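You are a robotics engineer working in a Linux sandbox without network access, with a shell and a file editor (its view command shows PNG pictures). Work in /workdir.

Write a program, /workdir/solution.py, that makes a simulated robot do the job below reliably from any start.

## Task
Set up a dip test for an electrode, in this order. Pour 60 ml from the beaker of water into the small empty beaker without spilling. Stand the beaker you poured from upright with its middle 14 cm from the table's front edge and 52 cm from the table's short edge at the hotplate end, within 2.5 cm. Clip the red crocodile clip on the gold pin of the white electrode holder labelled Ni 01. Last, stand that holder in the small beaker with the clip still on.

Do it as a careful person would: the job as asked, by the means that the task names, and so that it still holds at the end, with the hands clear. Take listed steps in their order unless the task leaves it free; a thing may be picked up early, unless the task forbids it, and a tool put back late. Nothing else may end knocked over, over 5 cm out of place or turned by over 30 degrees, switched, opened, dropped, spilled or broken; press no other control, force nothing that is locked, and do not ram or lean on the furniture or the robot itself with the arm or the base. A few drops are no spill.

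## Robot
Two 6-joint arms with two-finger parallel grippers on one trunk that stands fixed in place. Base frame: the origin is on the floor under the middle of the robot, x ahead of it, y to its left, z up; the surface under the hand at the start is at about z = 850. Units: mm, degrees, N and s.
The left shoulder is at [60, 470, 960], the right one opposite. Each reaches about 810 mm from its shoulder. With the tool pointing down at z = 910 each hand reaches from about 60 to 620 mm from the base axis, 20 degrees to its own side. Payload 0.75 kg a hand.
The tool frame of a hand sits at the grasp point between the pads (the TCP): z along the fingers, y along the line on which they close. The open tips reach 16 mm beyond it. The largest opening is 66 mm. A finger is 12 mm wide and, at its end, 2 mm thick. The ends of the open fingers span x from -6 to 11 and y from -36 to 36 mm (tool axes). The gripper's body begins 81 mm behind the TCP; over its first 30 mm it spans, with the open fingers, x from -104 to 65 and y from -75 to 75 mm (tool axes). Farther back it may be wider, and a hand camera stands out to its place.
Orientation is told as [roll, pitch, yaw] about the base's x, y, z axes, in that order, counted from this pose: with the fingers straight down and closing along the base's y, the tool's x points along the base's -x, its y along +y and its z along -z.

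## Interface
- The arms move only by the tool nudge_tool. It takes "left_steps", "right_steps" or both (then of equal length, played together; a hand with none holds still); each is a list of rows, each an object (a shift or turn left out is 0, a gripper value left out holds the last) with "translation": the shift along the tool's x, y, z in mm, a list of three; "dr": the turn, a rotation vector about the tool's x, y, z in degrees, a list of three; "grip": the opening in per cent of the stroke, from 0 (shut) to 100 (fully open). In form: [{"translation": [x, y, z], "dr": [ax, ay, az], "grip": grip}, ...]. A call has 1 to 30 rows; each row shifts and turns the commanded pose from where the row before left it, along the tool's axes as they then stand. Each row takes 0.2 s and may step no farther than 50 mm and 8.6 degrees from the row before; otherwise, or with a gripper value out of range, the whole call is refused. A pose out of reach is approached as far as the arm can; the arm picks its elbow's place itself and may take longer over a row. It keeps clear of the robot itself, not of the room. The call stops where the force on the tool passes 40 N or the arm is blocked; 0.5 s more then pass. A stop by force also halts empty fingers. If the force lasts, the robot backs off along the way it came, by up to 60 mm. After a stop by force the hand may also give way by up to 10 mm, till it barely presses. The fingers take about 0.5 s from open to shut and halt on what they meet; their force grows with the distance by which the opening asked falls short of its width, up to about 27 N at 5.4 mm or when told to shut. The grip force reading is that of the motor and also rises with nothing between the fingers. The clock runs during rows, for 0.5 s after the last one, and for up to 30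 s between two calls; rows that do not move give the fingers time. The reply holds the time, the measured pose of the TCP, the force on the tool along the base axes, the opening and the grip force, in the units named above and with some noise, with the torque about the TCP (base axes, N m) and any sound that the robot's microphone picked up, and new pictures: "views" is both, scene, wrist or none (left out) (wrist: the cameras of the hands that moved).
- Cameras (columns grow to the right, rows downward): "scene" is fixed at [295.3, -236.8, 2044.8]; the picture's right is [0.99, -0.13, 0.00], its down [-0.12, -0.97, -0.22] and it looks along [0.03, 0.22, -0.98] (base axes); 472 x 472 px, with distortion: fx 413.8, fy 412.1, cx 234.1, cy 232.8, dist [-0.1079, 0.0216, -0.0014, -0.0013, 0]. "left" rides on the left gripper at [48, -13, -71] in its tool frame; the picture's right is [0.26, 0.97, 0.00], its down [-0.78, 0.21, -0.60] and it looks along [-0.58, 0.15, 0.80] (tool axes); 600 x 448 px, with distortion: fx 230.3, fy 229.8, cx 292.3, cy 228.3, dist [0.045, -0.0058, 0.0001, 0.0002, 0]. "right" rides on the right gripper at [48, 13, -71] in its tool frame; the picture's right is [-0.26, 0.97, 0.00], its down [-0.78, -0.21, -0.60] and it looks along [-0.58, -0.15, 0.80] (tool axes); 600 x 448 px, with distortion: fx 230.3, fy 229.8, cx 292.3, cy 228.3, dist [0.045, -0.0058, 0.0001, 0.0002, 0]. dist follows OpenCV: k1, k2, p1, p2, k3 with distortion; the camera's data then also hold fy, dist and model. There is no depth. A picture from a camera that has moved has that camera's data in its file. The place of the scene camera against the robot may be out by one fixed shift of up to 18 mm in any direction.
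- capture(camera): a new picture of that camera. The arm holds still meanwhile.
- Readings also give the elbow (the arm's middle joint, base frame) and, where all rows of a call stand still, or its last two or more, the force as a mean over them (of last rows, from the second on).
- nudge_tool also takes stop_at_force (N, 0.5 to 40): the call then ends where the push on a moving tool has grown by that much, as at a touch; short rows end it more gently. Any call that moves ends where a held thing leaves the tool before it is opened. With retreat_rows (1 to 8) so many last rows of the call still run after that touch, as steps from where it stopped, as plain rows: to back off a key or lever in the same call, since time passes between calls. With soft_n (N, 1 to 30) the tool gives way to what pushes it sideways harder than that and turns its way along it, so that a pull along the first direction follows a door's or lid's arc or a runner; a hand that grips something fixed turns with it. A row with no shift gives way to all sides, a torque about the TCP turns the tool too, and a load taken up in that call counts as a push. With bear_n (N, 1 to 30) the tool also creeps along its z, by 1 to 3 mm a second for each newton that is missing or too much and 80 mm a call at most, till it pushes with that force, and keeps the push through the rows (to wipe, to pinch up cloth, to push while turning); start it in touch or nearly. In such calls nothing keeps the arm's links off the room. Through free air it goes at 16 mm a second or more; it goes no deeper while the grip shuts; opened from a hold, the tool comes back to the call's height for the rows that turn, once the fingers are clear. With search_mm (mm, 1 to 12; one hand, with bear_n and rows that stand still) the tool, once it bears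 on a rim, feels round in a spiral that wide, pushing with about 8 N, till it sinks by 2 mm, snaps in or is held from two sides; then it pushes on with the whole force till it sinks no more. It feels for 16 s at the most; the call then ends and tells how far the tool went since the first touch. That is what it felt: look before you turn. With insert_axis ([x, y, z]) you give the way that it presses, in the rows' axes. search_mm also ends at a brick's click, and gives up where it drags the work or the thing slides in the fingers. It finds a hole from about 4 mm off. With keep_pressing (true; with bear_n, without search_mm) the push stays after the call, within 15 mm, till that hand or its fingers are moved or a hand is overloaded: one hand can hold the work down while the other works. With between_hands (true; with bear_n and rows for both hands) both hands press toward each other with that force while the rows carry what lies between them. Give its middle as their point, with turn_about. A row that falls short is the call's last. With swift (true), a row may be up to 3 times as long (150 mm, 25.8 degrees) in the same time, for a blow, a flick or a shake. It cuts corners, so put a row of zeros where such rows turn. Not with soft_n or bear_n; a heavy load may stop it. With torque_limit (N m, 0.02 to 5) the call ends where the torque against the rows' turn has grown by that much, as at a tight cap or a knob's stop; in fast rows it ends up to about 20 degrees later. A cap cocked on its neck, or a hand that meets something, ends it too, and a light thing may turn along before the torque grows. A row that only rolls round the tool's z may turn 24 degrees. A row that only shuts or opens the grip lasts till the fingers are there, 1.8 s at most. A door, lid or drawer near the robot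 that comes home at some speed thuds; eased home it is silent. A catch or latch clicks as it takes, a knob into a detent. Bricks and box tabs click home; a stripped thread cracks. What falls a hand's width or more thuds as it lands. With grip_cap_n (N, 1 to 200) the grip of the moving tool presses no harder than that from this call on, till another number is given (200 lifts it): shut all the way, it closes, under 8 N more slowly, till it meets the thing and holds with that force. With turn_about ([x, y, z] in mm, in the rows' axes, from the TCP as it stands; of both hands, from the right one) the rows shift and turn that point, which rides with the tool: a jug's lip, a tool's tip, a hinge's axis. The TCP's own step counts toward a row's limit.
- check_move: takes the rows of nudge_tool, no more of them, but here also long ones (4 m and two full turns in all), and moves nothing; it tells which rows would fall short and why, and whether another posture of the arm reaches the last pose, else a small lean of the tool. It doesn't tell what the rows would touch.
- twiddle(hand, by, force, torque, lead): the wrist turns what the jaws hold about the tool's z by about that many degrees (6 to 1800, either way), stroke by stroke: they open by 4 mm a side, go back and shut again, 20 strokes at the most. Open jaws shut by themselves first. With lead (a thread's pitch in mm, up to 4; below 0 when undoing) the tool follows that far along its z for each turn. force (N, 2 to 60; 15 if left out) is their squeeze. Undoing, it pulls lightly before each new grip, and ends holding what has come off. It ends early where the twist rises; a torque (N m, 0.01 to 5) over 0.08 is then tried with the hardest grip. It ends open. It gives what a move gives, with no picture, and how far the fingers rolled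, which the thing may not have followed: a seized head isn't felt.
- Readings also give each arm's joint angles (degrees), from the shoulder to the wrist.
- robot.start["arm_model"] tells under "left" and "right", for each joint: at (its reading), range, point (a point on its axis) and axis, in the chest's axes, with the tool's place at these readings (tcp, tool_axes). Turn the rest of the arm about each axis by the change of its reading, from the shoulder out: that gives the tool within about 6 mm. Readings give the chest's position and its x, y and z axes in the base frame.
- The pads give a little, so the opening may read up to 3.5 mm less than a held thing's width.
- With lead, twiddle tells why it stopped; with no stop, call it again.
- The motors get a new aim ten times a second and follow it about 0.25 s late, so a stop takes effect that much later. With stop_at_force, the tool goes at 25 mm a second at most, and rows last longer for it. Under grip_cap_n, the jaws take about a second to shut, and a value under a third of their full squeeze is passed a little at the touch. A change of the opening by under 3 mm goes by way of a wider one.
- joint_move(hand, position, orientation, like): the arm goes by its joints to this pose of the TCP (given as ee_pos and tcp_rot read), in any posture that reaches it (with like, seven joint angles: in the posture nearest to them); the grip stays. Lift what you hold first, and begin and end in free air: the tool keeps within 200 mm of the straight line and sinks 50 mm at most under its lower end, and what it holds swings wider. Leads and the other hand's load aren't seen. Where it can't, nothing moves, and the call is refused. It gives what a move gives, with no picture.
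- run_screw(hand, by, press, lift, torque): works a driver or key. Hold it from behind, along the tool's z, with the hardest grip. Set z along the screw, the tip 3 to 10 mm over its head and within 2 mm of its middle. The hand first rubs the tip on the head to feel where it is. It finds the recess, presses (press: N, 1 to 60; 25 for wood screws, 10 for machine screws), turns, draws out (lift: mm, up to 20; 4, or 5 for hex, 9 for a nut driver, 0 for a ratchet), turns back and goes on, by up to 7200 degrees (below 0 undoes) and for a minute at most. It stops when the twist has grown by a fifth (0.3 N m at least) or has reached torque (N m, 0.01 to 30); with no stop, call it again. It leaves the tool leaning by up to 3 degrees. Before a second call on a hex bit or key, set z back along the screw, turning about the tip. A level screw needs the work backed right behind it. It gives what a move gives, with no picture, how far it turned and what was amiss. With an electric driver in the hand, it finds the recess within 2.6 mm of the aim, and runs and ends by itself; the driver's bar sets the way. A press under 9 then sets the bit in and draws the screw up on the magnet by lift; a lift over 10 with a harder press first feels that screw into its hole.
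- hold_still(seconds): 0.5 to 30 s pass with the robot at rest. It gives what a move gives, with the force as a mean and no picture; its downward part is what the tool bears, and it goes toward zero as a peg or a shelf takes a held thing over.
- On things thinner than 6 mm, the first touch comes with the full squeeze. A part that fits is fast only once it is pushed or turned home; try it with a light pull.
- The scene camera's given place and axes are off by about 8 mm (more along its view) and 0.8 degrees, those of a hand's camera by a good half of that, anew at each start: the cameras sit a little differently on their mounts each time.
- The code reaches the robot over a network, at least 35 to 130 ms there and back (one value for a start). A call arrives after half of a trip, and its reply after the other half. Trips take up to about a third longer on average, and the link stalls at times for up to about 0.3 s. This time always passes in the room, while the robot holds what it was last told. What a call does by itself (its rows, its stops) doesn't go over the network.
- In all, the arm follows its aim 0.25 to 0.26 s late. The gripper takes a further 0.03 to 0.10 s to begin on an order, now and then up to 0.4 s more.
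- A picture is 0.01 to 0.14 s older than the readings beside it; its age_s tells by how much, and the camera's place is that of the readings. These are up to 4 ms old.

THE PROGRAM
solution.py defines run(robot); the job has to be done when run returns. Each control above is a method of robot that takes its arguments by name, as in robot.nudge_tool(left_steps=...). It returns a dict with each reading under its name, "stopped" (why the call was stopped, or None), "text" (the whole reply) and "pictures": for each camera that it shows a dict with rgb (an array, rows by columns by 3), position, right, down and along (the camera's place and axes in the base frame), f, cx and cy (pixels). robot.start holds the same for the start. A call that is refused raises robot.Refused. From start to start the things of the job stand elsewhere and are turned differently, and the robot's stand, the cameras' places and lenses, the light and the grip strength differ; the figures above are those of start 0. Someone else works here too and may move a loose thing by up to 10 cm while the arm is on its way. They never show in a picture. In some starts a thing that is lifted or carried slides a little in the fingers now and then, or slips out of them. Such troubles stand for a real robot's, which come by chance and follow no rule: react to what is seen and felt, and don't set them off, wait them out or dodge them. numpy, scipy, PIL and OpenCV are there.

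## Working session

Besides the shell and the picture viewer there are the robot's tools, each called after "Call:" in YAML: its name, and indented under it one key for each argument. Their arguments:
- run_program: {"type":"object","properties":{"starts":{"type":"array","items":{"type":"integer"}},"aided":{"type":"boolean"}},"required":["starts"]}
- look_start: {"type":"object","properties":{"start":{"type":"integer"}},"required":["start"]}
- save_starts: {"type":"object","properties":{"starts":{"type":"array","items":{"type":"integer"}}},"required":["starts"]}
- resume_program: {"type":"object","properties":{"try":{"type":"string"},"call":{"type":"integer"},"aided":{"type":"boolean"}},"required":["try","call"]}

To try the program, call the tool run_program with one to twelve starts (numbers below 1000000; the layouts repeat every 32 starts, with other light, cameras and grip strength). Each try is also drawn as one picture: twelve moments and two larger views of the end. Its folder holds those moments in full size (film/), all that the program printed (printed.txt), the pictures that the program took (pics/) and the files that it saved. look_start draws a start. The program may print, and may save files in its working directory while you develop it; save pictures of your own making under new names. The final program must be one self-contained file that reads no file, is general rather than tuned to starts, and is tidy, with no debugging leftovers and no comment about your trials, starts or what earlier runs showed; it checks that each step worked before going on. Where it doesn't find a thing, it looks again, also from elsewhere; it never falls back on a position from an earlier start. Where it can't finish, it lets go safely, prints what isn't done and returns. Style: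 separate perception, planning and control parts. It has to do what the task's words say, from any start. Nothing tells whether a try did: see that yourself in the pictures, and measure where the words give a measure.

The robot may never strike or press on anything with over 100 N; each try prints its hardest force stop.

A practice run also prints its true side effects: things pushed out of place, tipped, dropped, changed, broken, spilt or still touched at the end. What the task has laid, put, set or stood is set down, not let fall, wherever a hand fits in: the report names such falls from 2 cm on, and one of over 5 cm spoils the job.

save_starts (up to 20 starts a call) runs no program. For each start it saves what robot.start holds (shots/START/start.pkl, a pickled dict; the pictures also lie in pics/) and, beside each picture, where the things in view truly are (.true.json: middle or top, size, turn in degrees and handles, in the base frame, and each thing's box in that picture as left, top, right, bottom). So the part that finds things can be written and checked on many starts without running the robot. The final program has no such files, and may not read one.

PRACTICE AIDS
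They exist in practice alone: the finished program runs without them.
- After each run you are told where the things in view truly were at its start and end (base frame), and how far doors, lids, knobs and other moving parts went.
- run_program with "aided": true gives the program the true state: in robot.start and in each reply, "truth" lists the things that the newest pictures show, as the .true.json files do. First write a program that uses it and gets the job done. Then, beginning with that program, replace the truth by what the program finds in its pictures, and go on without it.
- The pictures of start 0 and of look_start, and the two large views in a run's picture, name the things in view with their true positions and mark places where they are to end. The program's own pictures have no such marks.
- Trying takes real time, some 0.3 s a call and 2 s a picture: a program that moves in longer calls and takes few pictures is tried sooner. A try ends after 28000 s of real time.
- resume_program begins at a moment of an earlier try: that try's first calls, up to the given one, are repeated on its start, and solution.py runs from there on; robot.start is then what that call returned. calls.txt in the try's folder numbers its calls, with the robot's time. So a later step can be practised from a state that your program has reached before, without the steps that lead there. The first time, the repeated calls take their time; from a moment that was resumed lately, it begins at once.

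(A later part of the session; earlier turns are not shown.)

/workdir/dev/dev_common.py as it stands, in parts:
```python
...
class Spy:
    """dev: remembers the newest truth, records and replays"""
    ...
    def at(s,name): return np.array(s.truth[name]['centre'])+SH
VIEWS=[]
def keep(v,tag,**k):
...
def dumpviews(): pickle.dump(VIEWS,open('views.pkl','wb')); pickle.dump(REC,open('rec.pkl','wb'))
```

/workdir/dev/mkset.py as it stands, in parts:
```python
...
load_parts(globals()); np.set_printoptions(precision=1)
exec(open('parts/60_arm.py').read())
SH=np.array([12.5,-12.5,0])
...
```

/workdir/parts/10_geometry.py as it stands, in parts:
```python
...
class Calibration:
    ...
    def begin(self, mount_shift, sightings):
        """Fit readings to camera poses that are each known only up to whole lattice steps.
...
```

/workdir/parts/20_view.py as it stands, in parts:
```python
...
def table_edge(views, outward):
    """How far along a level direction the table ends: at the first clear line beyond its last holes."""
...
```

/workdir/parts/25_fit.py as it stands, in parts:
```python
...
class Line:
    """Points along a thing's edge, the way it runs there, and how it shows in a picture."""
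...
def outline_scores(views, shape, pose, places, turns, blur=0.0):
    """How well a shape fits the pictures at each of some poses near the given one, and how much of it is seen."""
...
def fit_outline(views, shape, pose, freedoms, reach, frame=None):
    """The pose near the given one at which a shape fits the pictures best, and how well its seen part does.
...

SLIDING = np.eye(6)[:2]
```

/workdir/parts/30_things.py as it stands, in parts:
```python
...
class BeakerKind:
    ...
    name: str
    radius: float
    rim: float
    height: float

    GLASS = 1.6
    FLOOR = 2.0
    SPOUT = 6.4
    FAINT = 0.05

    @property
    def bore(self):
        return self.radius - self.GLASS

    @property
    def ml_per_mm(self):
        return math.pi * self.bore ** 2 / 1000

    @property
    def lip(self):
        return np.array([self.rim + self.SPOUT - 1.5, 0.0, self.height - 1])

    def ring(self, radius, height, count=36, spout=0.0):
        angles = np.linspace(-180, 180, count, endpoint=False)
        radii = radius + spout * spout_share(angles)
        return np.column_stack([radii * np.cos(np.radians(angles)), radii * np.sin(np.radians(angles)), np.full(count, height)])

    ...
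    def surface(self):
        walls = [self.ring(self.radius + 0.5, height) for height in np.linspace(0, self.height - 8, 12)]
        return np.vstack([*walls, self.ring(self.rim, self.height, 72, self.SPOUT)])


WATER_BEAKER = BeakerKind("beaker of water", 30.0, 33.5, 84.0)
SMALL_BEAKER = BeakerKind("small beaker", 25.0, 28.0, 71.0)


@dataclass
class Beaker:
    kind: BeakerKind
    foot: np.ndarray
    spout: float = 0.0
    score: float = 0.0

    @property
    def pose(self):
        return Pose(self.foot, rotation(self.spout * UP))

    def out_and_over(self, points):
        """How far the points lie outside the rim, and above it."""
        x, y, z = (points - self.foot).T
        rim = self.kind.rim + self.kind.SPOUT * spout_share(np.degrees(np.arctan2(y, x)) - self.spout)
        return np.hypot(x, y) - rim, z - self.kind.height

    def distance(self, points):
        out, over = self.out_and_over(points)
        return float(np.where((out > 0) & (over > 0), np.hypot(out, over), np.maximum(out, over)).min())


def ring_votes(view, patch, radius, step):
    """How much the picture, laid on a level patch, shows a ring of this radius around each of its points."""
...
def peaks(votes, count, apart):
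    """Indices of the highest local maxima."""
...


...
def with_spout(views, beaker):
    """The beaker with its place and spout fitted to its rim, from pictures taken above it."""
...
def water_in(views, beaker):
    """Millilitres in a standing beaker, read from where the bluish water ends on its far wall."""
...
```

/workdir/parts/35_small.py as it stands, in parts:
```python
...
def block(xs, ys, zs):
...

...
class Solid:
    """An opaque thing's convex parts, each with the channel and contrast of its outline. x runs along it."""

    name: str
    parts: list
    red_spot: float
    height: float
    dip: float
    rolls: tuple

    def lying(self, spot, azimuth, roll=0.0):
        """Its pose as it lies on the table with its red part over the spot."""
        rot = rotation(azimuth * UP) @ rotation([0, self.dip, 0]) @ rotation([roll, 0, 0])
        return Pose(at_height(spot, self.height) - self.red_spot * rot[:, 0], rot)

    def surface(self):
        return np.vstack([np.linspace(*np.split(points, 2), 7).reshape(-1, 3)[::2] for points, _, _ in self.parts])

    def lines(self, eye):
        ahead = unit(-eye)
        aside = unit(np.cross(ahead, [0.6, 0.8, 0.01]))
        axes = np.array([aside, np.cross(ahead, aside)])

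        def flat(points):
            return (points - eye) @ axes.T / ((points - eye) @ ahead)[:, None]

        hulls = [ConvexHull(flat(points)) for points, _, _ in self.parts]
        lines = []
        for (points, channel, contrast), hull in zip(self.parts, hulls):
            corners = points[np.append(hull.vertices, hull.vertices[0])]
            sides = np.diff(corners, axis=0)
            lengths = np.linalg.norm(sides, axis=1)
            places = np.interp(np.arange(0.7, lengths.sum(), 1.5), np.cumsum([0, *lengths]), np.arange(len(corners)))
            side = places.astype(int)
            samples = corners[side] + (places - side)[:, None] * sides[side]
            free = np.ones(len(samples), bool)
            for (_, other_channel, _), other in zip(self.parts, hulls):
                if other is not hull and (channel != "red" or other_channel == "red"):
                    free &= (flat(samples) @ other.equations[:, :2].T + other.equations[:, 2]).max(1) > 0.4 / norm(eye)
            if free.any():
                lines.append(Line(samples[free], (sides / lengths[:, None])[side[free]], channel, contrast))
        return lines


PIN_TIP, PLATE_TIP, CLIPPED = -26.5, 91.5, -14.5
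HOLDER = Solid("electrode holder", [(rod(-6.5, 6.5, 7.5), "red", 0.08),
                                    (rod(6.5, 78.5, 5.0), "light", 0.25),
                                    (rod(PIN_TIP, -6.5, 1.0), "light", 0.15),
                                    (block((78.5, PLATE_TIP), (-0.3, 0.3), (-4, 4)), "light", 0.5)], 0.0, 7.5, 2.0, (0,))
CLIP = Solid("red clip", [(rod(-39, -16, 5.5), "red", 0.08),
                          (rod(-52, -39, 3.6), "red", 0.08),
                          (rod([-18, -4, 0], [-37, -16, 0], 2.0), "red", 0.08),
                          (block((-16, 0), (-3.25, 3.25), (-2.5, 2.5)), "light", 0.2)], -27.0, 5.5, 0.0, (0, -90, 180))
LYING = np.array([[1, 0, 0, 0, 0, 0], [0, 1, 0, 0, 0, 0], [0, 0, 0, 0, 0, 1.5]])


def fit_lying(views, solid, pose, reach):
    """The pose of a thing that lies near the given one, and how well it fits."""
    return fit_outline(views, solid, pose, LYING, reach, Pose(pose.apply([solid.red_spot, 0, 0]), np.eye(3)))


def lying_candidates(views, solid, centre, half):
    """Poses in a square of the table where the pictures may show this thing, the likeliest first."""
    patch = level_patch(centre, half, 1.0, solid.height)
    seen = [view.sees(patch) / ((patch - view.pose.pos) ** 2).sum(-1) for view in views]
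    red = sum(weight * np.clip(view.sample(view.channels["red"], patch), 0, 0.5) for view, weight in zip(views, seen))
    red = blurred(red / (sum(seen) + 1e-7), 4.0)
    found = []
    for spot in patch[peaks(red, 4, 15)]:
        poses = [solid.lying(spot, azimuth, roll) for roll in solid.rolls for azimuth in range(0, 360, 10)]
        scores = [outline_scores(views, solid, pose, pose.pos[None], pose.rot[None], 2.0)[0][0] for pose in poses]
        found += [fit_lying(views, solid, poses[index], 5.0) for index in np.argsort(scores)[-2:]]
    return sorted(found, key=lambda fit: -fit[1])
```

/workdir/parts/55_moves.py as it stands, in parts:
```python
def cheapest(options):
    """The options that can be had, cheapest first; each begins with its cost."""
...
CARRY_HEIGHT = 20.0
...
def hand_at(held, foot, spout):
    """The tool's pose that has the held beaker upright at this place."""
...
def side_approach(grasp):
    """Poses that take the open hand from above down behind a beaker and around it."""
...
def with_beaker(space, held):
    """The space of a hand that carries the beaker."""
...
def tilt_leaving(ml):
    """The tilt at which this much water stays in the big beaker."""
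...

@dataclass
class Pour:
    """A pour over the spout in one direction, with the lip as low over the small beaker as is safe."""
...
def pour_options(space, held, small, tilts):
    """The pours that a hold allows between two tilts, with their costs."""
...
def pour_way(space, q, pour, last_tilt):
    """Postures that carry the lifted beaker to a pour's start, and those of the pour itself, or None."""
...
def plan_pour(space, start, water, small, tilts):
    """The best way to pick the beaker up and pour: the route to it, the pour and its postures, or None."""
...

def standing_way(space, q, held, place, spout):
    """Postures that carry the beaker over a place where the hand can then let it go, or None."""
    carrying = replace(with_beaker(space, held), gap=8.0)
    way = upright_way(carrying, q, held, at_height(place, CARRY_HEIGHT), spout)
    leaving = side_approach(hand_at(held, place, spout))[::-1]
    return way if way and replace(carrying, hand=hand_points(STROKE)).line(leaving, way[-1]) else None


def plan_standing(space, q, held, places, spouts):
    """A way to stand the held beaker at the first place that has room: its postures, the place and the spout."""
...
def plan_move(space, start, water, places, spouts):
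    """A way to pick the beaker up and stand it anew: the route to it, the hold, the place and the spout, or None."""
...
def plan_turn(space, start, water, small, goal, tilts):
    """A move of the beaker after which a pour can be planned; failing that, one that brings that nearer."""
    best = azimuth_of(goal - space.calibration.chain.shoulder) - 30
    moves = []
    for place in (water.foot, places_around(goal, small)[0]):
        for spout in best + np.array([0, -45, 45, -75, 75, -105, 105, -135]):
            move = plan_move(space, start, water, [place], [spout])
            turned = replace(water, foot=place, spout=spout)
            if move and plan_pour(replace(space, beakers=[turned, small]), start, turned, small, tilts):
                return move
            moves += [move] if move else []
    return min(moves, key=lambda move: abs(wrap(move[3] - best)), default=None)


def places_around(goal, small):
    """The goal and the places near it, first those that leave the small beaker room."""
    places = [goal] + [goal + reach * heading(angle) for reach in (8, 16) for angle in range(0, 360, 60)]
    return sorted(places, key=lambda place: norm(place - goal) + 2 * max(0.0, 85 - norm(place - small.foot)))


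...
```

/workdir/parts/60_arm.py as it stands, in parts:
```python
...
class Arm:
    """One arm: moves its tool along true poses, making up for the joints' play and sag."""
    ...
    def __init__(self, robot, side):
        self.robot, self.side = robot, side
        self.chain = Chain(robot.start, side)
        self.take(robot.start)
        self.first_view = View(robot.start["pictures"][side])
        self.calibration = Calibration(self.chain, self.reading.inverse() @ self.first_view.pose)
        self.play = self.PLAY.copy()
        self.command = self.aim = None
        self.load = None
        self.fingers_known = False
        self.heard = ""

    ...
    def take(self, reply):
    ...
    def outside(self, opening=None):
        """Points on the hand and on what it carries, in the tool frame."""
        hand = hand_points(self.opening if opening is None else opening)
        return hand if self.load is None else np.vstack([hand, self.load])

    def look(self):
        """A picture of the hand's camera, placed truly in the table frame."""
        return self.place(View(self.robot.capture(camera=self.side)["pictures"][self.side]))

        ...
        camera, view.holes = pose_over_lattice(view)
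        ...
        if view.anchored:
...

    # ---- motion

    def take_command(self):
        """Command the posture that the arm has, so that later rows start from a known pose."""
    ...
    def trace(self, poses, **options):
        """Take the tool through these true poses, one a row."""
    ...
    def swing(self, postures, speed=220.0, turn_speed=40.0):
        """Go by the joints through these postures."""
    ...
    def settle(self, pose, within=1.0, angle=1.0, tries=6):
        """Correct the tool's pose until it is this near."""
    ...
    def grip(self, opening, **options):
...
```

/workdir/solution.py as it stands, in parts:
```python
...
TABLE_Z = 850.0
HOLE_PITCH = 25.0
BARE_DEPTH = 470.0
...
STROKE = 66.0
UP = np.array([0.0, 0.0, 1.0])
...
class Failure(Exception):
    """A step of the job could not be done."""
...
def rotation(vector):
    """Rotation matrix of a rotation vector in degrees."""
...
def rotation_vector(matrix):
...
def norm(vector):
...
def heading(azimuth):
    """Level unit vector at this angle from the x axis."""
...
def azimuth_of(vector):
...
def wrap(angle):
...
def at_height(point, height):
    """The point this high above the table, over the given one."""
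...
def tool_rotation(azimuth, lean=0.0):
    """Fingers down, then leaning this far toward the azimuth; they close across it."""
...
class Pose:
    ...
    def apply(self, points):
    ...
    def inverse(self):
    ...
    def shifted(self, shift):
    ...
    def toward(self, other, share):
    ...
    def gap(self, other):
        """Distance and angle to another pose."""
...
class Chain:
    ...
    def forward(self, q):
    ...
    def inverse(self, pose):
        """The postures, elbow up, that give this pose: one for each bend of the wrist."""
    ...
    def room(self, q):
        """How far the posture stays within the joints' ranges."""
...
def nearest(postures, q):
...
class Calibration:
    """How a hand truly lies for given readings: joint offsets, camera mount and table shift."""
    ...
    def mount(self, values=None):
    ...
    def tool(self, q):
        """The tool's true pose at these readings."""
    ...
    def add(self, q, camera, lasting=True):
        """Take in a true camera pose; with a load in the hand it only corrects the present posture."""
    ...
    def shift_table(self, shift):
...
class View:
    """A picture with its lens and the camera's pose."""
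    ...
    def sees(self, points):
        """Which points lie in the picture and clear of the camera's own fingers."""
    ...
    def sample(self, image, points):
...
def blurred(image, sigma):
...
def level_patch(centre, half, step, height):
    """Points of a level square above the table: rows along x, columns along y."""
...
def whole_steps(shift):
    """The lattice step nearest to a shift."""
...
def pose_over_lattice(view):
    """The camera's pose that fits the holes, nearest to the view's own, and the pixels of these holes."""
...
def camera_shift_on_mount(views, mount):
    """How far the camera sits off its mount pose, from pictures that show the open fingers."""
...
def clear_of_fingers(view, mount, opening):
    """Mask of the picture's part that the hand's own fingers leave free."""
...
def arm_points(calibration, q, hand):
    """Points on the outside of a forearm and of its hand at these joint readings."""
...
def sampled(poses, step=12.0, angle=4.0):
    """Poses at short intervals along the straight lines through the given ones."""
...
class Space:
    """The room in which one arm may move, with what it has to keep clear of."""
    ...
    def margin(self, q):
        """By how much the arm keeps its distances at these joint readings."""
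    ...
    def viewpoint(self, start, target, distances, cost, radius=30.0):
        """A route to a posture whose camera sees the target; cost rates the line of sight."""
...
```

```bash
cd /workdir && python - <<'E'
import re
def sub(p,a,b,n=1):
    s=open(p).read(); assert s.count(a)>=1,(p,a); open(p,'w').write(s.replace(a,b) if n==0 else s.replace(a,b,n))

# ---------------- 25_fit
sub('parts/25_fit.py','''SLIDING = np.eye(6)[:2]''','''SLIDING = np.eye(6)[:2]
PINCHED = np.array([[1, 0, 0, 0, 0, 0], [0, 0, 1, 0, 0, 0], [0, 0, 0, 0, 1.5, 0]])


def score_at(views, shape, pose):
    """How well the seen part of a shape fits the pictures at just this pose."""
    scores, seen = outline_scores(views, shape, pose, pose.pos[None], pose.rot[None])
    return float(scores[0] / max(seen[0], 0.4))


def fit_held(views, shape, tool, held, reach):
    """The pose in the hand of a thing that may have slid or swung between the pads, and how well it fits."""
    pose, score = fit_outline(views, shape, tool @ held, PINCHED, reach, tool)
    return tool.inverse() @ pose, score''')

# ---------------- 30_things
p='parts/30_things.py'
sub(p,'''    FAINT = 0.05
''','''    FAINT = 0.05
    CLEAR_FIT = 0.21
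''')
sub(p,'''        return np.vstack([*walls, self.ring(self.rim, self.height, 72, self.SPOUT)])
''','''        return np.vstack([*walls, self.ring(self.rim, self.height, 72, self.SPOUT)])

    def candidates(self, views, centre, half, step=1.5):
        """Beakers of this kind that the pictures may show in a square of the table."""
        feet = level_patch(centre, half, step, 0)
        votes = sum(ring_votes(view, feet + height * UP, radius, step) * weight for view in views
                    for radius, height, weight in ((self.rim - 1, self.height - 1, 1.0), (self.radius - 1, 1.0, 0.6)))
        return [Beaker(self, foot).refitted(views, 3.0) for foot in feet[peaks(votes, 5, 15)]]
''')
sub(p,'''    def out_and_over(self, points):''','''    @property
    def top(self):
        return self.foot + self.kind.height * UP

    def refitted(self, views, reach):
        pose, score = fit_outline(views, self.kind, self.pose, SLIDING, reach)
        return replace(self, foot=pose.pos, score=score)

    def out_and_over(self, points):''')
s=open(p).read()
s=re.sub(r'def fit_beaker\(.*?\n\n\n','',s,flags=re.S,count=1)
s=re.sub(r'def beaker_candidates\(.*?\n\n\n','',s,flags=re.S,count=1)
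open(p,'w').write(s)

# ---------------- 35_small
p='parts/35_small.py'
sub(p,'''@dataclass
class Solid:''','''@dataclass(eq=False)
class Solid:''')
sub(p,'''    rolls: tuple
''','''    rolls: tuple

    CLEAR_FIT = 0.26
''')
s=open(p).read()
i=s.index('LYING = np.array')
s=s[:i]+'''LYING = np.array([[1, 0, 0, 0, 0, 0], [0, 1, 0, 0, 0, 0], [0, 0, 0, 0, 0, 1.5]])
LEANING = np.array([[1, 0, 0, 0, 0, 0], [0, 1, 0, 0, 0, 0], [0, 0, 0, 0.7, 0, 0], [0, 0, 0, 0, 0.7, 0]])


@dataclass
class Lying:
    """A solid that lies on the table."""

    kind: Solid
    pose: Pose
    score: float = 0.0

    @property
    def top(self):
        return self.pose.apply([self.kind.red_spot, 0, 0])

    def refitted(self, views, reach):
        return Lying(self.kind, *fit_outline(views, self.kind, self.pose, LYING, reach, Pose(self.top, np.eye(3))))


def clip_on_pin(views, holder):
    """The clip's pose in the holder's frame that fits the pictures best around the pin, and how well it does."""
    fits = [fit_outline(views, CLIP, holder @ Pose(np.array([CLIPPED, 0, 0]), rotation([roll, 0, 0])), np.eye(6)[:3], 2.5)
            for roll in range(0, 360, 30)]
    pose, score = max(fits, key=lambda fit: fit[1])
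    return holder.inverse() @ pose, score


def holder_in_beaker(views, small):
    """The pose of a holder that leans in the small beaker that fits the pictures best, and how well it does."""
    poses = []
    for azimuth in range(0, 360, 8):
        for lean in (20, 25, 30):
            rot = rotation(azimuth * UP) @ rotation([0, 90 - lean, 0])
            tip = small.foot + (small.kind.height * math.tan(math.radians(lean)) - 20) * heading(azimuth) + small.kind.FLOOR * UP
            poses.append(Pose(tip - PLATE_TIP * rot[:, 0], rot))
    scores = [outline_scores(views, HOLDER, pose, pose.pos[None], pose.rot[None], 3.0)[0][0] for pose in poses]
    fits = [fit_outline(views, HOLDER, poses[index], LEANING, 4.0, Pose(poses[index].apply([45, 0, 0]), np.eye(3)))
            for index in np.argsort(scores)[-3:]]
    return max(fits, key=lambda fit: fit[1])
'''
s=s.replace('''                lines.append(Line(samples[free], (sides / lengths[:, None])[side[free]], channel, contrast))
        return lines
''','''                lines.append(Line(samples[free], (sides / lengths[:, None])[side[free]], channel, contrast))
        return lines

    def candidates(self, views, centre, half):
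        """The ways in which the pictures may show this thing lying in a square of the table."""
        patch = level_patch(centre, half, 1.0, self.height)
        seen = [view.sees(patch) / ((patch - view.pose.pos) ** 2).sum(-1) for view in views]
        red = sum(weight * np.clip(view.sample(view.channels["red"], patch), 0, 0.5) for view, weight in zip(views, seen))
        found = []
        for spot in patch[peaks(blurred(red / (sum(seen) + 1e-7), 4.0), 4, 15)]:
            poses = [self.lying(spot, azimuth, roll) for roll in self.rolls for azimuth in range(0, 360, 10)]
            scores = [outline_scores(views, self, pose, pose.pos[None], pose.rot[None], 2.0)[0][0] for pose in poses]
            found += [Lying(self, poses[index]).refitted(views, 5.0) for index in np.argsort(scores)[-2:]]
        return found
''')
open(p,'w').write(s)

# ---------------- 55_moves
p='parts/55_moves.py'
sub(p,'''def standing_way(''','''def plan_pour_from_hand(space, q, held, small, tilts):
    """The best pour for the beaker as it is held, and the postures that carry it to its start, or None."""
    spout = azimuth_of((space.calibration.tool(q) @ held).rot[:, 0])
    options = [(cost + abs(wrap(pour.direction - spout)) / 90, pour) for cost, pour in pour_options(space, held, small, tilts)]
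    for _, pour in cheapest(options):
        way = pour_way(space, q, pour, tilts[1])
        if way:
            return pour, way[0]
    return None


def standing_way(''')
sub(p,'''    for place in (water.foot, places_around(goal, small)[0]):
''','''    near_goal = max((goal + 55 * heading(angle) for angle in (30, 90)), key=lambda place: norm(place - small.foot))
    for place in (water.foot, near_goal):
''')
sub(p,'''def places_around(goal, small):
    """The goal and the places near it, first those that leave the small beaker room."""
    places = [goal] + [goal + reach * heading(angle) for reach in (8, 16) for angle in range(0, 360, 60)]
''','''def places_around(goal, small, reaches=(8, 16)):
    """The goal and the places near it, first those that leave the small beaker room."""
    places = [goal] + [goal + reach * heading(angle) for reach in reaches for angle in range(0, 360, 60)]
''')

# ---------------- 60_arm
p='parts/60_arm.py'
s=open(p).read()
i=s.index('    def look(self):'); j=s.index('    # ---- motion')
s=s[:i]+'''    def snapshot(self):
        """The joint readings and a picture of the hand's camera."""
        return self.q, View(self.robot.capture(camera=self.side)["pictures"][self.side])

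    def calibrate(self, snapshots):
        """Calibrate from pictures of the table taken with open fingers. Returns those that could be placed."""
        nominal = self.calibration.nominal_mount
        shift = camera_shift_on_mount([view for _, view in snapshots], nominal)
        sightings, views = [], []
        for q, view in snapshots:
            view.pose = view.pose.shifted(self.chain.forward(q).rot @ shift)
            view.free = clear_of_fingers(view, nominal.shifted(shift), STROKE)
            camera, view.holes = pose_over_lattice(view)
            if camera is not None:
                sightings.append((q, camera))
                views.append(view)
        if len(views) < 3:
            raise Failure(f"the {self.side} camera doesn't show the table's holes")
        for view, camera in zip(views, self.calibration.begin(shift, sightings)):
            view.pose = camera
        return views

    def look(self):
        """A picture of the hand's camera, placed truly in the table frame; it also corrects the tool's pose."""
        _, view = self.snapshot()
        view.pose = self.pose @ self.calibration.mount()
        view.free = clear_of_fingers(view, self.calibration.mount(), self.opening)
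        camera, view.holes = pose_over_lattice(view)
        if camera is not None:
            view.pose = camera
            self.calibration.add(self.q, camera, lasting=self.load is None)
        return view

'''+s[j:]
s=s.replace('''        self.first_view = View(robot.start["pictures"][side])
        self.calibration = Calibration(self.chain, self.reading.inverse() @ self.first_view.pose)
''','''        self.first_snapshot = self.q, View(robot.start["pictures"][side])
        self.calibration = Calibration(self.chain, self.reading.inverse() @ self.first_snapshot[1].pose)
''').replace('''        self.fingers_known = False
''','''''').replace('''        self.load = None
''','''        self.load = self.held = None
''').replace('''        return hand if self.load is None else np.vstack([hand, self.load])''','''        return hand if self.load is None else np.vstack([hand, self.held.apply(self.load.surface())])''')
s+='''
    def wait(self, seconds):
        self.take(self.robot.hold_still(seconds=seconds))

    def grasp(self, kind, pose, widths):
        """Shut the fingers on a thing at this pose and check by their opening that they have it."""
        self.grip(0)
        self.grip(0)
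        if not widths[0] < self.opening < widths[1]:
            raise Failure(f"the {self.side} hand missed the {kind.name}")
        self.load, self.held, self.widths = kind, self.pose.inverse() @ pose, widths

    def holds(self):
        return self.load is not None and self.widths[0] < self.opening < self.widths[1]

    def release(self, *openings):
        self.load = self.held = None
        for opening in openings:
            self.grip(opening)
        self.grip(openings[-1])
'''
s=s.replace("self.load = self.held = None\n        self.heard","self.load = self.held = self.widths = None\n        self.heard")
open(p,'w').write(s)
E
cat > parts/70_bench.py <<'E'


# ---- looking

class Bench:
    """Both arms, and what they have seen of the table."""

    SWEEPS = {"left": [(360, 520, 220, 75, 10), (340, 330, 230, -85, 8), (480, 330, 220, -100, 8),
                       (400, 60, 210, -20, 10), (350, 190, 230, 0, 5)],
              "right": [(340, -250, 230, 85, 8), (480, -200, 210, 100, 10), (400, -60, 210, 20, 10), (380, -190, 220, 0, 5)]}
    RESTS = {"left": (300, 400, 220, -20, 10), "right": (300, -400, 220, 20, 10)}

    def __init__(self, robot):
        self.left, self.right = Arm(robot, "left"), Arm(robot, "right")
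        self.front = self.side = None
        self.things = {}
        self.floor = WATER_BEAKER.height + 10

    def other(self, arm):
        return self.right if arm is self.left else self.left

    def space(self, arm, opening=None, other_postures=()):
        """The room for an arm's moves above all that stands on the table."""
        other = self.other(arm)
        points = [arm_points(other.calibration, q, other.outside()) for q in (other.q, *other_postures)]
        beakers = [thing for thing in self.things.values() if isinstance(thing, Beaker)]
        back = math.inf if self.front is None else self.front + BARE_DEPTH
        return Space(arm.calibration, arm.outside(opening), cKDTree(np.vstack(points)), beakers, back, self.floor)

    def go_to(self, arm, x, y, height, azimuth, lean):
        """Swing an arm to a pose high above the table, if there is a way."""
        postures = arm.calibration.postures(Pose(at_height((x, y), height), tool_rotation(azimuth, lean)))
        goal, space = nearest(postures, np.array([0, 0, 90, 0, 90, 0])), self.space(arm)
        route = goal is not None and space.margin(goal) >= 0 and space.route(arm.q, goal)
        if route:
            arm.swing(route)
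        return bool(route)

    def rest(self, arm):
        if not self.go_to(arm, *self.RESTS[arm.side]):
            raise Failure(f"the {arm.side} arm has no way back to its side")

    def sweep(self, arm, take_picture):
        return [take_picture() for stop in self.SWEEPS[arm.side] if self.go_to(arm, *stop)]

    def survey(self):
        """Calibrate both hands, and find the table's edges and all the things."""
        for arm in (self.left, self.right):
            arm.take_command()
        views = {}
        for arm in (self.left, self.right):
            self.rest(self.other(arm))
            views[arm] = arm.calibrate([arm.first_snapshot, *self.sweep(arm, arm.snapshot)])
        self.rest(self.right)
        self.find_edges(views[self.left])
        self.shift_right_hand(views[self.right], whole_steps(self.left.calibration.base_shift - self.right.calibration.base_shift))
        for arm, kind in ((self.left, WATER_BEAKER), (self.left, SMALL_BEAKER), (self.right, HOLDER), (self.right, CLIP)):
            self.things[kind] = self.search(kind, views[arm])[0]
        self.match_hands(views[self.left], views[self.right])

    def find_edges(self, views):
        for _ in range(3):
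            front, side = table_edge(views, -heading(0)), table_edge(views, heading(90))
            if front is not None and side is not None:
                self.front, self.side = -front, side
                return
            x, y = np.random.default_rng(len(views)).uniform(-30, 30, 2)
            stops = [(340 + x, 520 + y, 170, 60, 15), (300 + x, 250 + y, 170, -60, 0)]
            views = views + [self.left.look() for stop in stops if self.go_to(self.left, *stop)]
        raise Failure("the table's edges can't be made out")

    def shift_right_hand(self, views, step):
        self.right.calibration.shift_table(step)
        for view in views:
            view.pose = view.pose.shifted(step)

    def match_hands(self, left_views, right_views):
        """Each hand knows the lattice only up to whole steps: take the step at which they see the same things."""
        small, holder = self.things[SMALL_BEAKER], self.things[HOLDER]

        def agreement(step):
            return (replace(small, foot=small.foot - step).refitted(right_views, 2.0).score
                    + replace(holder, pose=holder.pose.shifted(step)).refitted(left_views, 2.0).score - norm(step) / 1000)

        step = max(block(*[(0, -HOLE_PITCH, HOLE_PITCH)] * 2, (0,)), key=agreement)
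        self.shift_right_hand(right_views, step)
        for kind in (HOLDER, CLIP):
            self.things[kind].pose = self.things[kind].pose.shifted(step)

    def search(self, kind, views, centre=None):
        """Where the pictures may show a thing, around a place or anywhere, the likeliest first."""
        half = 0.46 * BARE_DEPTH
        squares = [([self.front + half, y], half) for y in (-half, half)] if centre is None else [(centre, 130.0)]
        taken = [thing.top for thing in self.things.values() if isinstance(thing, Beaker) and thing.kind is not kind]
        found = [thing for square in squares for thing in kind.candidates(views, *square)]
        return sorted(found, key=lambda thing: any(norm(thing.top - top) < 45 for top in taken) - thing.score)

    def look_at(self, arm, target, distances, slant=0.0, side=None, space=None):
        """Take a picture of a point from about this far off the vertical, and from this side if one is given."""
        def cost(sight):
            aside = 0.0 if side is None else abs(wrap(azimuth_of(-sight) - side)) / 50
            return abs(math.degrees(math.acos(-sight[2])) - slant) / 10 + aside

        route = (space or self.space(arm)).viewpoint(arm.q, target, distances, cost)
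        if route is None:
            raise Failure(f"the {arm.side} hand has no place from which to see {target.round()}")
        arm.swing(route)
        return arm.look()

    def guesses(self, arm, kind):
        """Where a thing may be: where it was, then near there, then anywhere on the table."""
        last = self.things[kind]
        yield last
        views = [self.look_at(arm, at_height(last.top, 0), (300, 250), slant, side) for slant, side in ((0, None), (25, 180))]
        yield from self.search(kind, views, last.top)[:2]
        yield from self.search(kind, views + self.sweep(arm, arm.look))[:3]

    def locate(self, arm, kind):
        """Find a thing and measure its place from close above."""
        for guess in self.guesses(arm, kind):
            view = self.look_at(arm, guess.top, (145, 180, 220))
            thing = guess.refitted([view], 6.0)
            if thing.score > kind.CLEAR_FIT:
                self.things[kind] = self.examine(arm, thing, view) if isinstance(thing, Beaker) else thing
                return self.things[kind]
        raise Failure(f"the {kind.name} is nowhere to be seen")

    def examine(self, arm, beaker, from_above):
        """Look at a beaker from its sides too, for its spout and its water."""
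        views = [from_above]
        near_side = azimuth_of(arm.chain.shoulder - beaker.foot)
        for turn in (-45, 45, 0, 90):
            views.append(self.look_at(arm, beaker.top - 20 * UP, (180, 220), 40.0, near_side + turn))
            beaker, lead = with_spout(views, beaker)
            if len(views) > 2 and lead > 0.03:
                break
        beaker = replace(beaker, ml=water_in(views[1:], beaker), score=score_at(views, beaker.kind, beaker.pose))
        if not beaker.refitted(views[-1:], 1.0).score > 0.15:
            raise Failure(f"the {beaker.kind.name} didn't stay in its place")
        return beaker

    def watch(self, arm, other_postures=()):
        """Place an idle hand where it sees the small beaker, out of the other arm's way."""
        space = self.space(arm, other_postures=other_postures)
        target = at_height(self.things[SMALL_BEAKER].foot, 40)
        if arm is self.right:
            return self.look_at(arm, target, (180, 220, 260), 45.0, -90.0, space)
        return self.look_at(arm, target, (270, 320), 45.0, 90.0, space)

    def small_stays(self, view):
        """Whether a watching hand's picture shows the small beaker where it was."""
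        small = self.things[SMALL_BEAKER]
        seen = small.refitted([view], 5.0)
        return seen.score > 0.16 and norm(seen.foot - small.foot) < 4.0

    def watched_small(self, arm):
        """The small beaker, found anew if the watching hand no longer sees it in its place."""
        if not self.small_stays(arm.look()):
            self.locate(arm, SMALL_BEAKER)
            self.watch(arm)
        return self.things[SMALL_BEAKER]

    def withdraw(self, arm):
        """Draw an empty hand back along its fingers and raise it above all that stands on the table."""
        def lowest():
            return arm.pose.apply(arm.outside())[:, 2].min() - TABLE_Z

        if lowest() < self.floor:
            back = -arm.pose.rot[:, 2] if arm.pose.rot[2, 2] > -0.7 else UP
            arm.move(arm.pose.shifted(65 * back), speed=35)
        while lowest() < self.floor:
            higher = nearest(arm.calibration.postures(arm.pose.shifted((self.floor + 6 - lowest()) * UP)), arm.q)
            arm.swing([arm.q - [0, 4, 0, 0, 0, 0] if higher is None else higher], speed=90)
E
python - <<'E'
p='/workdir/parts/30_things.py'; s=open(p).read()
s=s.replace('''    score: float = 0.0

    @property
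    def pose(self):''','''    score: float = 0.0
    ml: float = 0.0

    @property
    def pose(self):''')
open(p,'w').write(s)
E
cat > parts/75_water.py <<'E'


# ---- the work with the water

def required(plan, what):
    if plan is None:
        raise Failure(f"there is no free way to {what}")
    return plan


class WaterWork:
    """The left hand pours and stands the beaker; the right hand watches the small beaker."""

    DOSE = 60.0
    FROM_FRONT, FROM_SIDE = 140.0, 520.0
    ANY_SPOUT = range(-180, 180, 15)

    def __init__(self, bench):
        self.bench, self.arm, self.watcher = bench, bench.left, bench.right
        self.poured = 0.0
        self.pouring = None

    @property
    def goal(self):
        return at_height((self.bench.front + self.FROM_FRONT, self.bench.side - self.FROM_SIDE), 0)

    def space(self):
        return self.bench.space(self.arm)

    def locate_beakers(self):
        self.bench.rest(self.watcher)
        small = self.bench.locate(self.arm, SMALL_BEAKER)
        return self.bench.locate(self.arm, WATER_BEAKER), small

    def pour(self):
        if self.poured > self.DOSE - 4:
            return
        for _ in range(4):
            water, small = self.locate_beakers()
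            tilts = tilt_leaving(water.ml), tilt_leaving(water.ml - self.DOSE + self.poured)
            plan = plan_pour(self.space(), self.arm.q, water, small, tilts)
            if plan:
                break
            self.shift(*required(plan_turn(self.space(), self.arm.q, water, small, self.goal, tilts), "turn the beaker's spout"))
        route, pour, postures = required(plan, "pour")
        self.pick_up(route, pour.held, postures)
        self.tip(self.carry_to_pour(tilts), water.ml)

    def stand(self):
        if self.arm.holds():
            self.set_down(places_around(self.goal, self.bench.watched_small(self.watcher)), self.ANY_SPOUT)
        for _ in range(3):
            if norm(self.bench.locate(self.arm, WATER_BEAKER).foot - self.goal) < 19:
                return
            water, small = self.locate_beakers()
            move = plan_move(self.space(), self.arm.q, water, places_around(self.goal, small), self.ANY_SPOUT)
            self.shift(*required(move, "move the beaker to its place"))
        raise Failure("the beaker doesn't stand at its place")

    def shift(self, route, held, place, spout):
        """Pick the beaker up and stand it anew."""
        approach = side_approach(hand_at(held, place, spout))
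        self.pick_up(route, held, [q for pose in approach for q in self.arm.calibration.postures(pose)])
        self.set_down([place], [spout])

    def pick_up(self, route, held, later_postures):
        arm, water = self.arm, self.bench.things[WATER_BEAKER]
        arm.swing(route)
        approach = sampled(side_approach(water.pose @ held.inverse()), 30.0)
        self.bench.watch(self.watcher, [q for pose in approach for q in arm.calibration.postures(pose)] + later_postures)
        if not self.bench.small_stays(self.watcher.look()):
            raise Failure("the small beaker isn't where it was")
        water = self.aim_at(water, 8.0)
        arm.move(side_approach(water.pose @ held.inverse())[1], speed=70)
        water = self.aim_at(water, 5.0)
        _, behind, grasp = side_approach(water.pose @ held.inverse())
        arm.settle(behind)
        arm.move(behind.toward(grasp, 0.45), speed=25)
        water = self.aim_at(water, 3.0)
        grasp = water.pose @ held.inverse()
        arm.settle(replace(grasp, pos=grasp.pos + 0.55 * (behind.pos - grasp.pos)), 0.7)
        arm.move(grasp, speed=25)
        arm.grasp(WATER_BEAKER, water.pose, (55.0, 63.0))
        arm.held.pos[1] -= arm.held.apply([0, 0, grasp.pos[2] - TABLE_Z])[1]
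        arm.move(arm.pose.shifted(CARRY_HEIGHT * UP), speed=25)

    def aim_at(self, water, reach):
        """The beaker as the approaching hand sees it."""
        seen = water.refitted([self.arm.look()], reach)
        if seen.score < 0.15:
            raise Failure("the beaker of water isn't where it was")
        return seen

    def check_hold(self):
        """Measure how the beaker now sits in the hand."""
        view = self.arm.look()
        held, score = fit_held([view], WATER_BEAKER, self.arm.pose, self.arm.held, 10.0)
        if not self.arm.holds():
            raise Failure("the beaker has left the hand")
        if score > score_at([view], WATER_BEAKER, self.arm.pose @ self.arm.held) + 0.03:
            self.arm.held = held

    def carry_to_pour(self, tilts):
        """Bring the beaker beside the small one and tilt it till just before the water runs."""
        for _ in range(3):
            self.check_hold()
            small = self.bench.watched_small(self.watcher)
            pour, way = required(plan_pour_from_hand(self.space(), self.arm.q, self.arm.held, small, tilts), "pour")
            self.arm.swing(way, speed=70, turn_speed=20)
            self.check_hold()
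            if self.bench.watched_small(self.watcher) is small and self.arm.held.gap(pour.held)[0] < 1.5:
                return pour
        raise Failure("the beakers don't stay in their places for the pour")

    def tilt_to(self, tilt, rate):
        pour, start = self.pouring
        self.pouring = pour, tilt
        self.arm.trace([pour.pose(angle) for angle in np.linspace(start, tilt, 2 + int(abs(tilt - start) / (rate * Arm.ROW_TIME)))[1:]])

    def tip(self, pour, staying):
        """Pour until the small beaker holds the dose."""
        self.pouring = pour, 0.0
        self.tilt_to(pour.first_flow - 7, 10.0)
        self.check_hold()
        if self.arm.held is not pour.held:
            pour = replace(pour, held=self.arm.held, outside=with_beaker(self.space(), self.arm.held).hand)
            self.pouring = pour, self.pouring[1]
        self.arm.settle(pour.pose(self.pouring[1]), 1.0, 0.7)
        if not self.bench.small_stays(self.watcher.look()):
            raise Failure("the small beaker isn't where it was")
        for _ in range(3):
            staying -= self.DOSE - self.poured
            self.poured = self.DOSE
            self.tilt_to(tilt_leaving(staying), 8.0)
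            self.arm.wait(2.0)
            self.poured = water_in([self.watcher.look()], pour.small)
            if self.poured > self.DOSE - 4:
                break
        self.right_beaker()

    def right_beaker(self):
        """Bring the tilted beaker upright again."""
        pour, tilt = self.pouring
        self.pouring = None
        self.arm.move(*[pose.shifted(6 * UP) for pose in pour.poses(tilt, 0)[1:]], speed=70, turn_speed=25)

    def set_down(self, places, spouts):
        arm = self.arm
        self.check_hold()
        way, place, spout = required(plan_standing(self.space(), arm.q, arm.held, places, spouts), "stand the beaker")
        arm.swing(way, speed=70, turn_speed=20)
        self.check_hold()
        down = hand_at(arm.held, place, spout)
        arm.move(down.shifted(6 * UP), speed=25, turn_speed=10)
        arm.settle(down.shifted(6 * UP), 1.0, 0.7)
        arm.move(down.shifted(-1.0 * UP), speed=10)
        self.let_go()

    def let_go(self):
        arm = self.arm
        beaker = arm.pose @ arm.held
        self.bench.things[WATER_BEAKER] = Beaker(WATER_BEAKER, at_height(beaker.pos, 0), azimuth_of(beaker.rot[:, 0]))
        arm.release(STROKE)
        arm.move(side_approach(arm.pose)[1].shifted(2 * UP), speed=25)
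        self.bench.withdraw(arm)
E
cat > parts/80_run.py <<'E'


def run(robot):
    bench = Bench(robot)
    bench.survey()
    water = WaterWork(bench)
    water.pour()
    water.stand()
E
cat > dev/log.py <<'E'
# ---------------- dev logging
import sys as _sys
_run=run
NAMES={'beaker of water':'rinse beaker','small beaker':'small beaker','electrode holder':'electrode holder','red clip':'red crocodile clip'}
SH=np.array([12.5,-11.8,0])
RB=None
def caller(n=2):
    out=[]; f=_sys._getframe(n)
    while f and len(out)<3:
        if not f.f_code.co_name.startswith(('<','_')): out.append(f.f_code.co_name)
        f=f.f_back
    return '/'.join(out[::-1])
def mid(kind,pose):
    return pose.apply([0,0,kind.height/2] if isinstance(kind,BeakerKind) else [32.5,0,0] if kind is HOLDER else [-26,-5.5,0])
def vs(kind,pose):
    t=RB.truth.get(NAMES[kind.name])
    if not t: return 'at %s'%pose.pos
    ax=pose.rot[:,2] if isinstance(kind,BeakerKind) else pose.rot[:,0]
    return 'err %s tilt %.1f/%s az %.0f/%s'%(mid(kind,pose)-RB.at(NAMES[kind.name]),math.degrees(math.acos(abs(ax[2]))),t['tilt'],azimuth_of(pose.rot[:,0]),t['yaw'])
def say(*a): print('[%d]'%RB.n,*a)
def wrap_method(cls,name,after):
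    f=getattr(cls,name)
    def _g(self,*a,**k):
        r=f(self,*a,**k); after(self,r,*a,**k); return r
    setattr(cls,name,_g)
def wrap_function(name,after):
    f=globals()[name]
    def _g(*a,**k):
        import time; t=time.process_time(); r=f(*a,**k); after(r,time.process_time()-t,*a,**k); return r
    globals()[name]=_g
def _kept(arm,v):
    v.tool=arm.pose; v.anchored=len(v.holes)>0
    keep(v,arm.side[0]+':'+caller(3),truth={k:dict(t) for k,t in RB.truth.items()},n=RB.n,held=None if arm.held is None else (arm.held.pos.copy(),arm.held.rot.copy()),opening=arm.opening,holes=len(v.holes),left=arm.calibration.leftover.copy())
wrap_method(Arm,'look',_kept)
wrap_method(Arm,'calibrate',lambda arm,views,s:([_kept(arm,v) for v in views],say(arm.side,'calibrated',arm.calibration.values,arm.calibration.base_shift,[len(v.holes) for v in views])))
def _surveyed(b,r):
    global SH
    SH=SH+whole_steps(b.left.calibration.base_shift-SH) if not RB.truth else SH+whole_steps(b.things[WATER_BEAKER].foot-RB.at('rinse beaker'))
    say('edges',b.front,b.side,'SH',SH,b.right.calibration.base_shift)
    for k,t in b.things.items(): say('   ',k.name,'%.2f'%t.score,vs(k,t.pose))
wrap_method(Bench,'survey',_surveyed)
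wrap_method(Bench,'locate',lambda b,t,arm,k:say('located',arm.side,k.name,'%.2f'%t.score,vs(k,t.pose),'ml %.1f'%t.ml if isinstance(t,Beaker) else ''))
def _refit(t,r,views,reach):
    c=caller(3)
    if len(views)==1 and 'candidates' not in c: say('  refit',c,'v%d'%(len(VIEWS)-1),'holes',len(views[0].holes),'%.2f'%r.score,'by',(r.pose.pos-t.pose.pos)[:2],vs(r.kind,r.pose))
wrap_method(Beaker,'refitted',_refit); wrap_method(Lying,'refitted',_refit)
wrap_method(Arm,'grasp',lambda arm,r,k,p,w:say('grasped',k.name,arm.opening,arm.held.pos))
wrap_function('fit_held',lambda r,t,views,k,tool,held,reach:say('  held',caller(3),'v%d'%(len(VIEWS)-1),'holes',len(views[0].holes),'%.2f>%.2f'%(score_at(views,k,tool@held),r[1]),'by',(r[0].pos-held.pos),rotation_vector(r[0].rot@held.rot.T),'\n          old',vs(k,tool@held),'new',vs(k,tool@r[0])))
wrap_function('water_in',lambda r,t,views,b:say('  water',b.kind.name,'v%d'%(len(VIEWS)-1),'%.1f'%r,'tilt',RB.truth.get('rinse beaker',{}).get('tilt')))
wrap_function('with_spout',lambda r,t,views,b:say('  spout %.0f lead %.3f'%(r[0].spout,r[1])))
for _n in ('plan_pour','plan_pour_from_hand','plan_turn','plan_room','plan_clipping','plan_holder','plan_dip'):
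    wrap_function(_n,lambda r,t,*a,_n=_n,**k:caller(3).count('plan')==0 and 'suits' not in caller(3) and say(_n,'%.1fs'%t,'NONE' if r is None else [('dir',x.direction,'hold',x.held.inverse().pos[2].round(),round(azimuth_of(x.held.inverse().rot[:,2]))) if isinstance(x,Pour) else x for x in r if isinstance(x,(Pour,int,float))]))
def run(robot):
    global RB
    RB=Spy(robot)
    try: _run(RB)
    finally: dumpviews(); print('calls',RB.n,'views',len(VIEWS))
E
cat > build.sh <<'E'
#!/bin/bash
cd /workdir
if [ "$1" = final ]; then cat parts/*.py > solution.py; else cat parts/*.py dev/dev_common.py dev/log.py $@ > solution.py; fi
python -m py_compile solution.py && wc -l solution.py
E
chmod +x build.sh; ./build.sh; python -m pyflakes solution.py 2>&1 | head
```

```text
1945 solution.py
python3.13: No module named pyflakes
```

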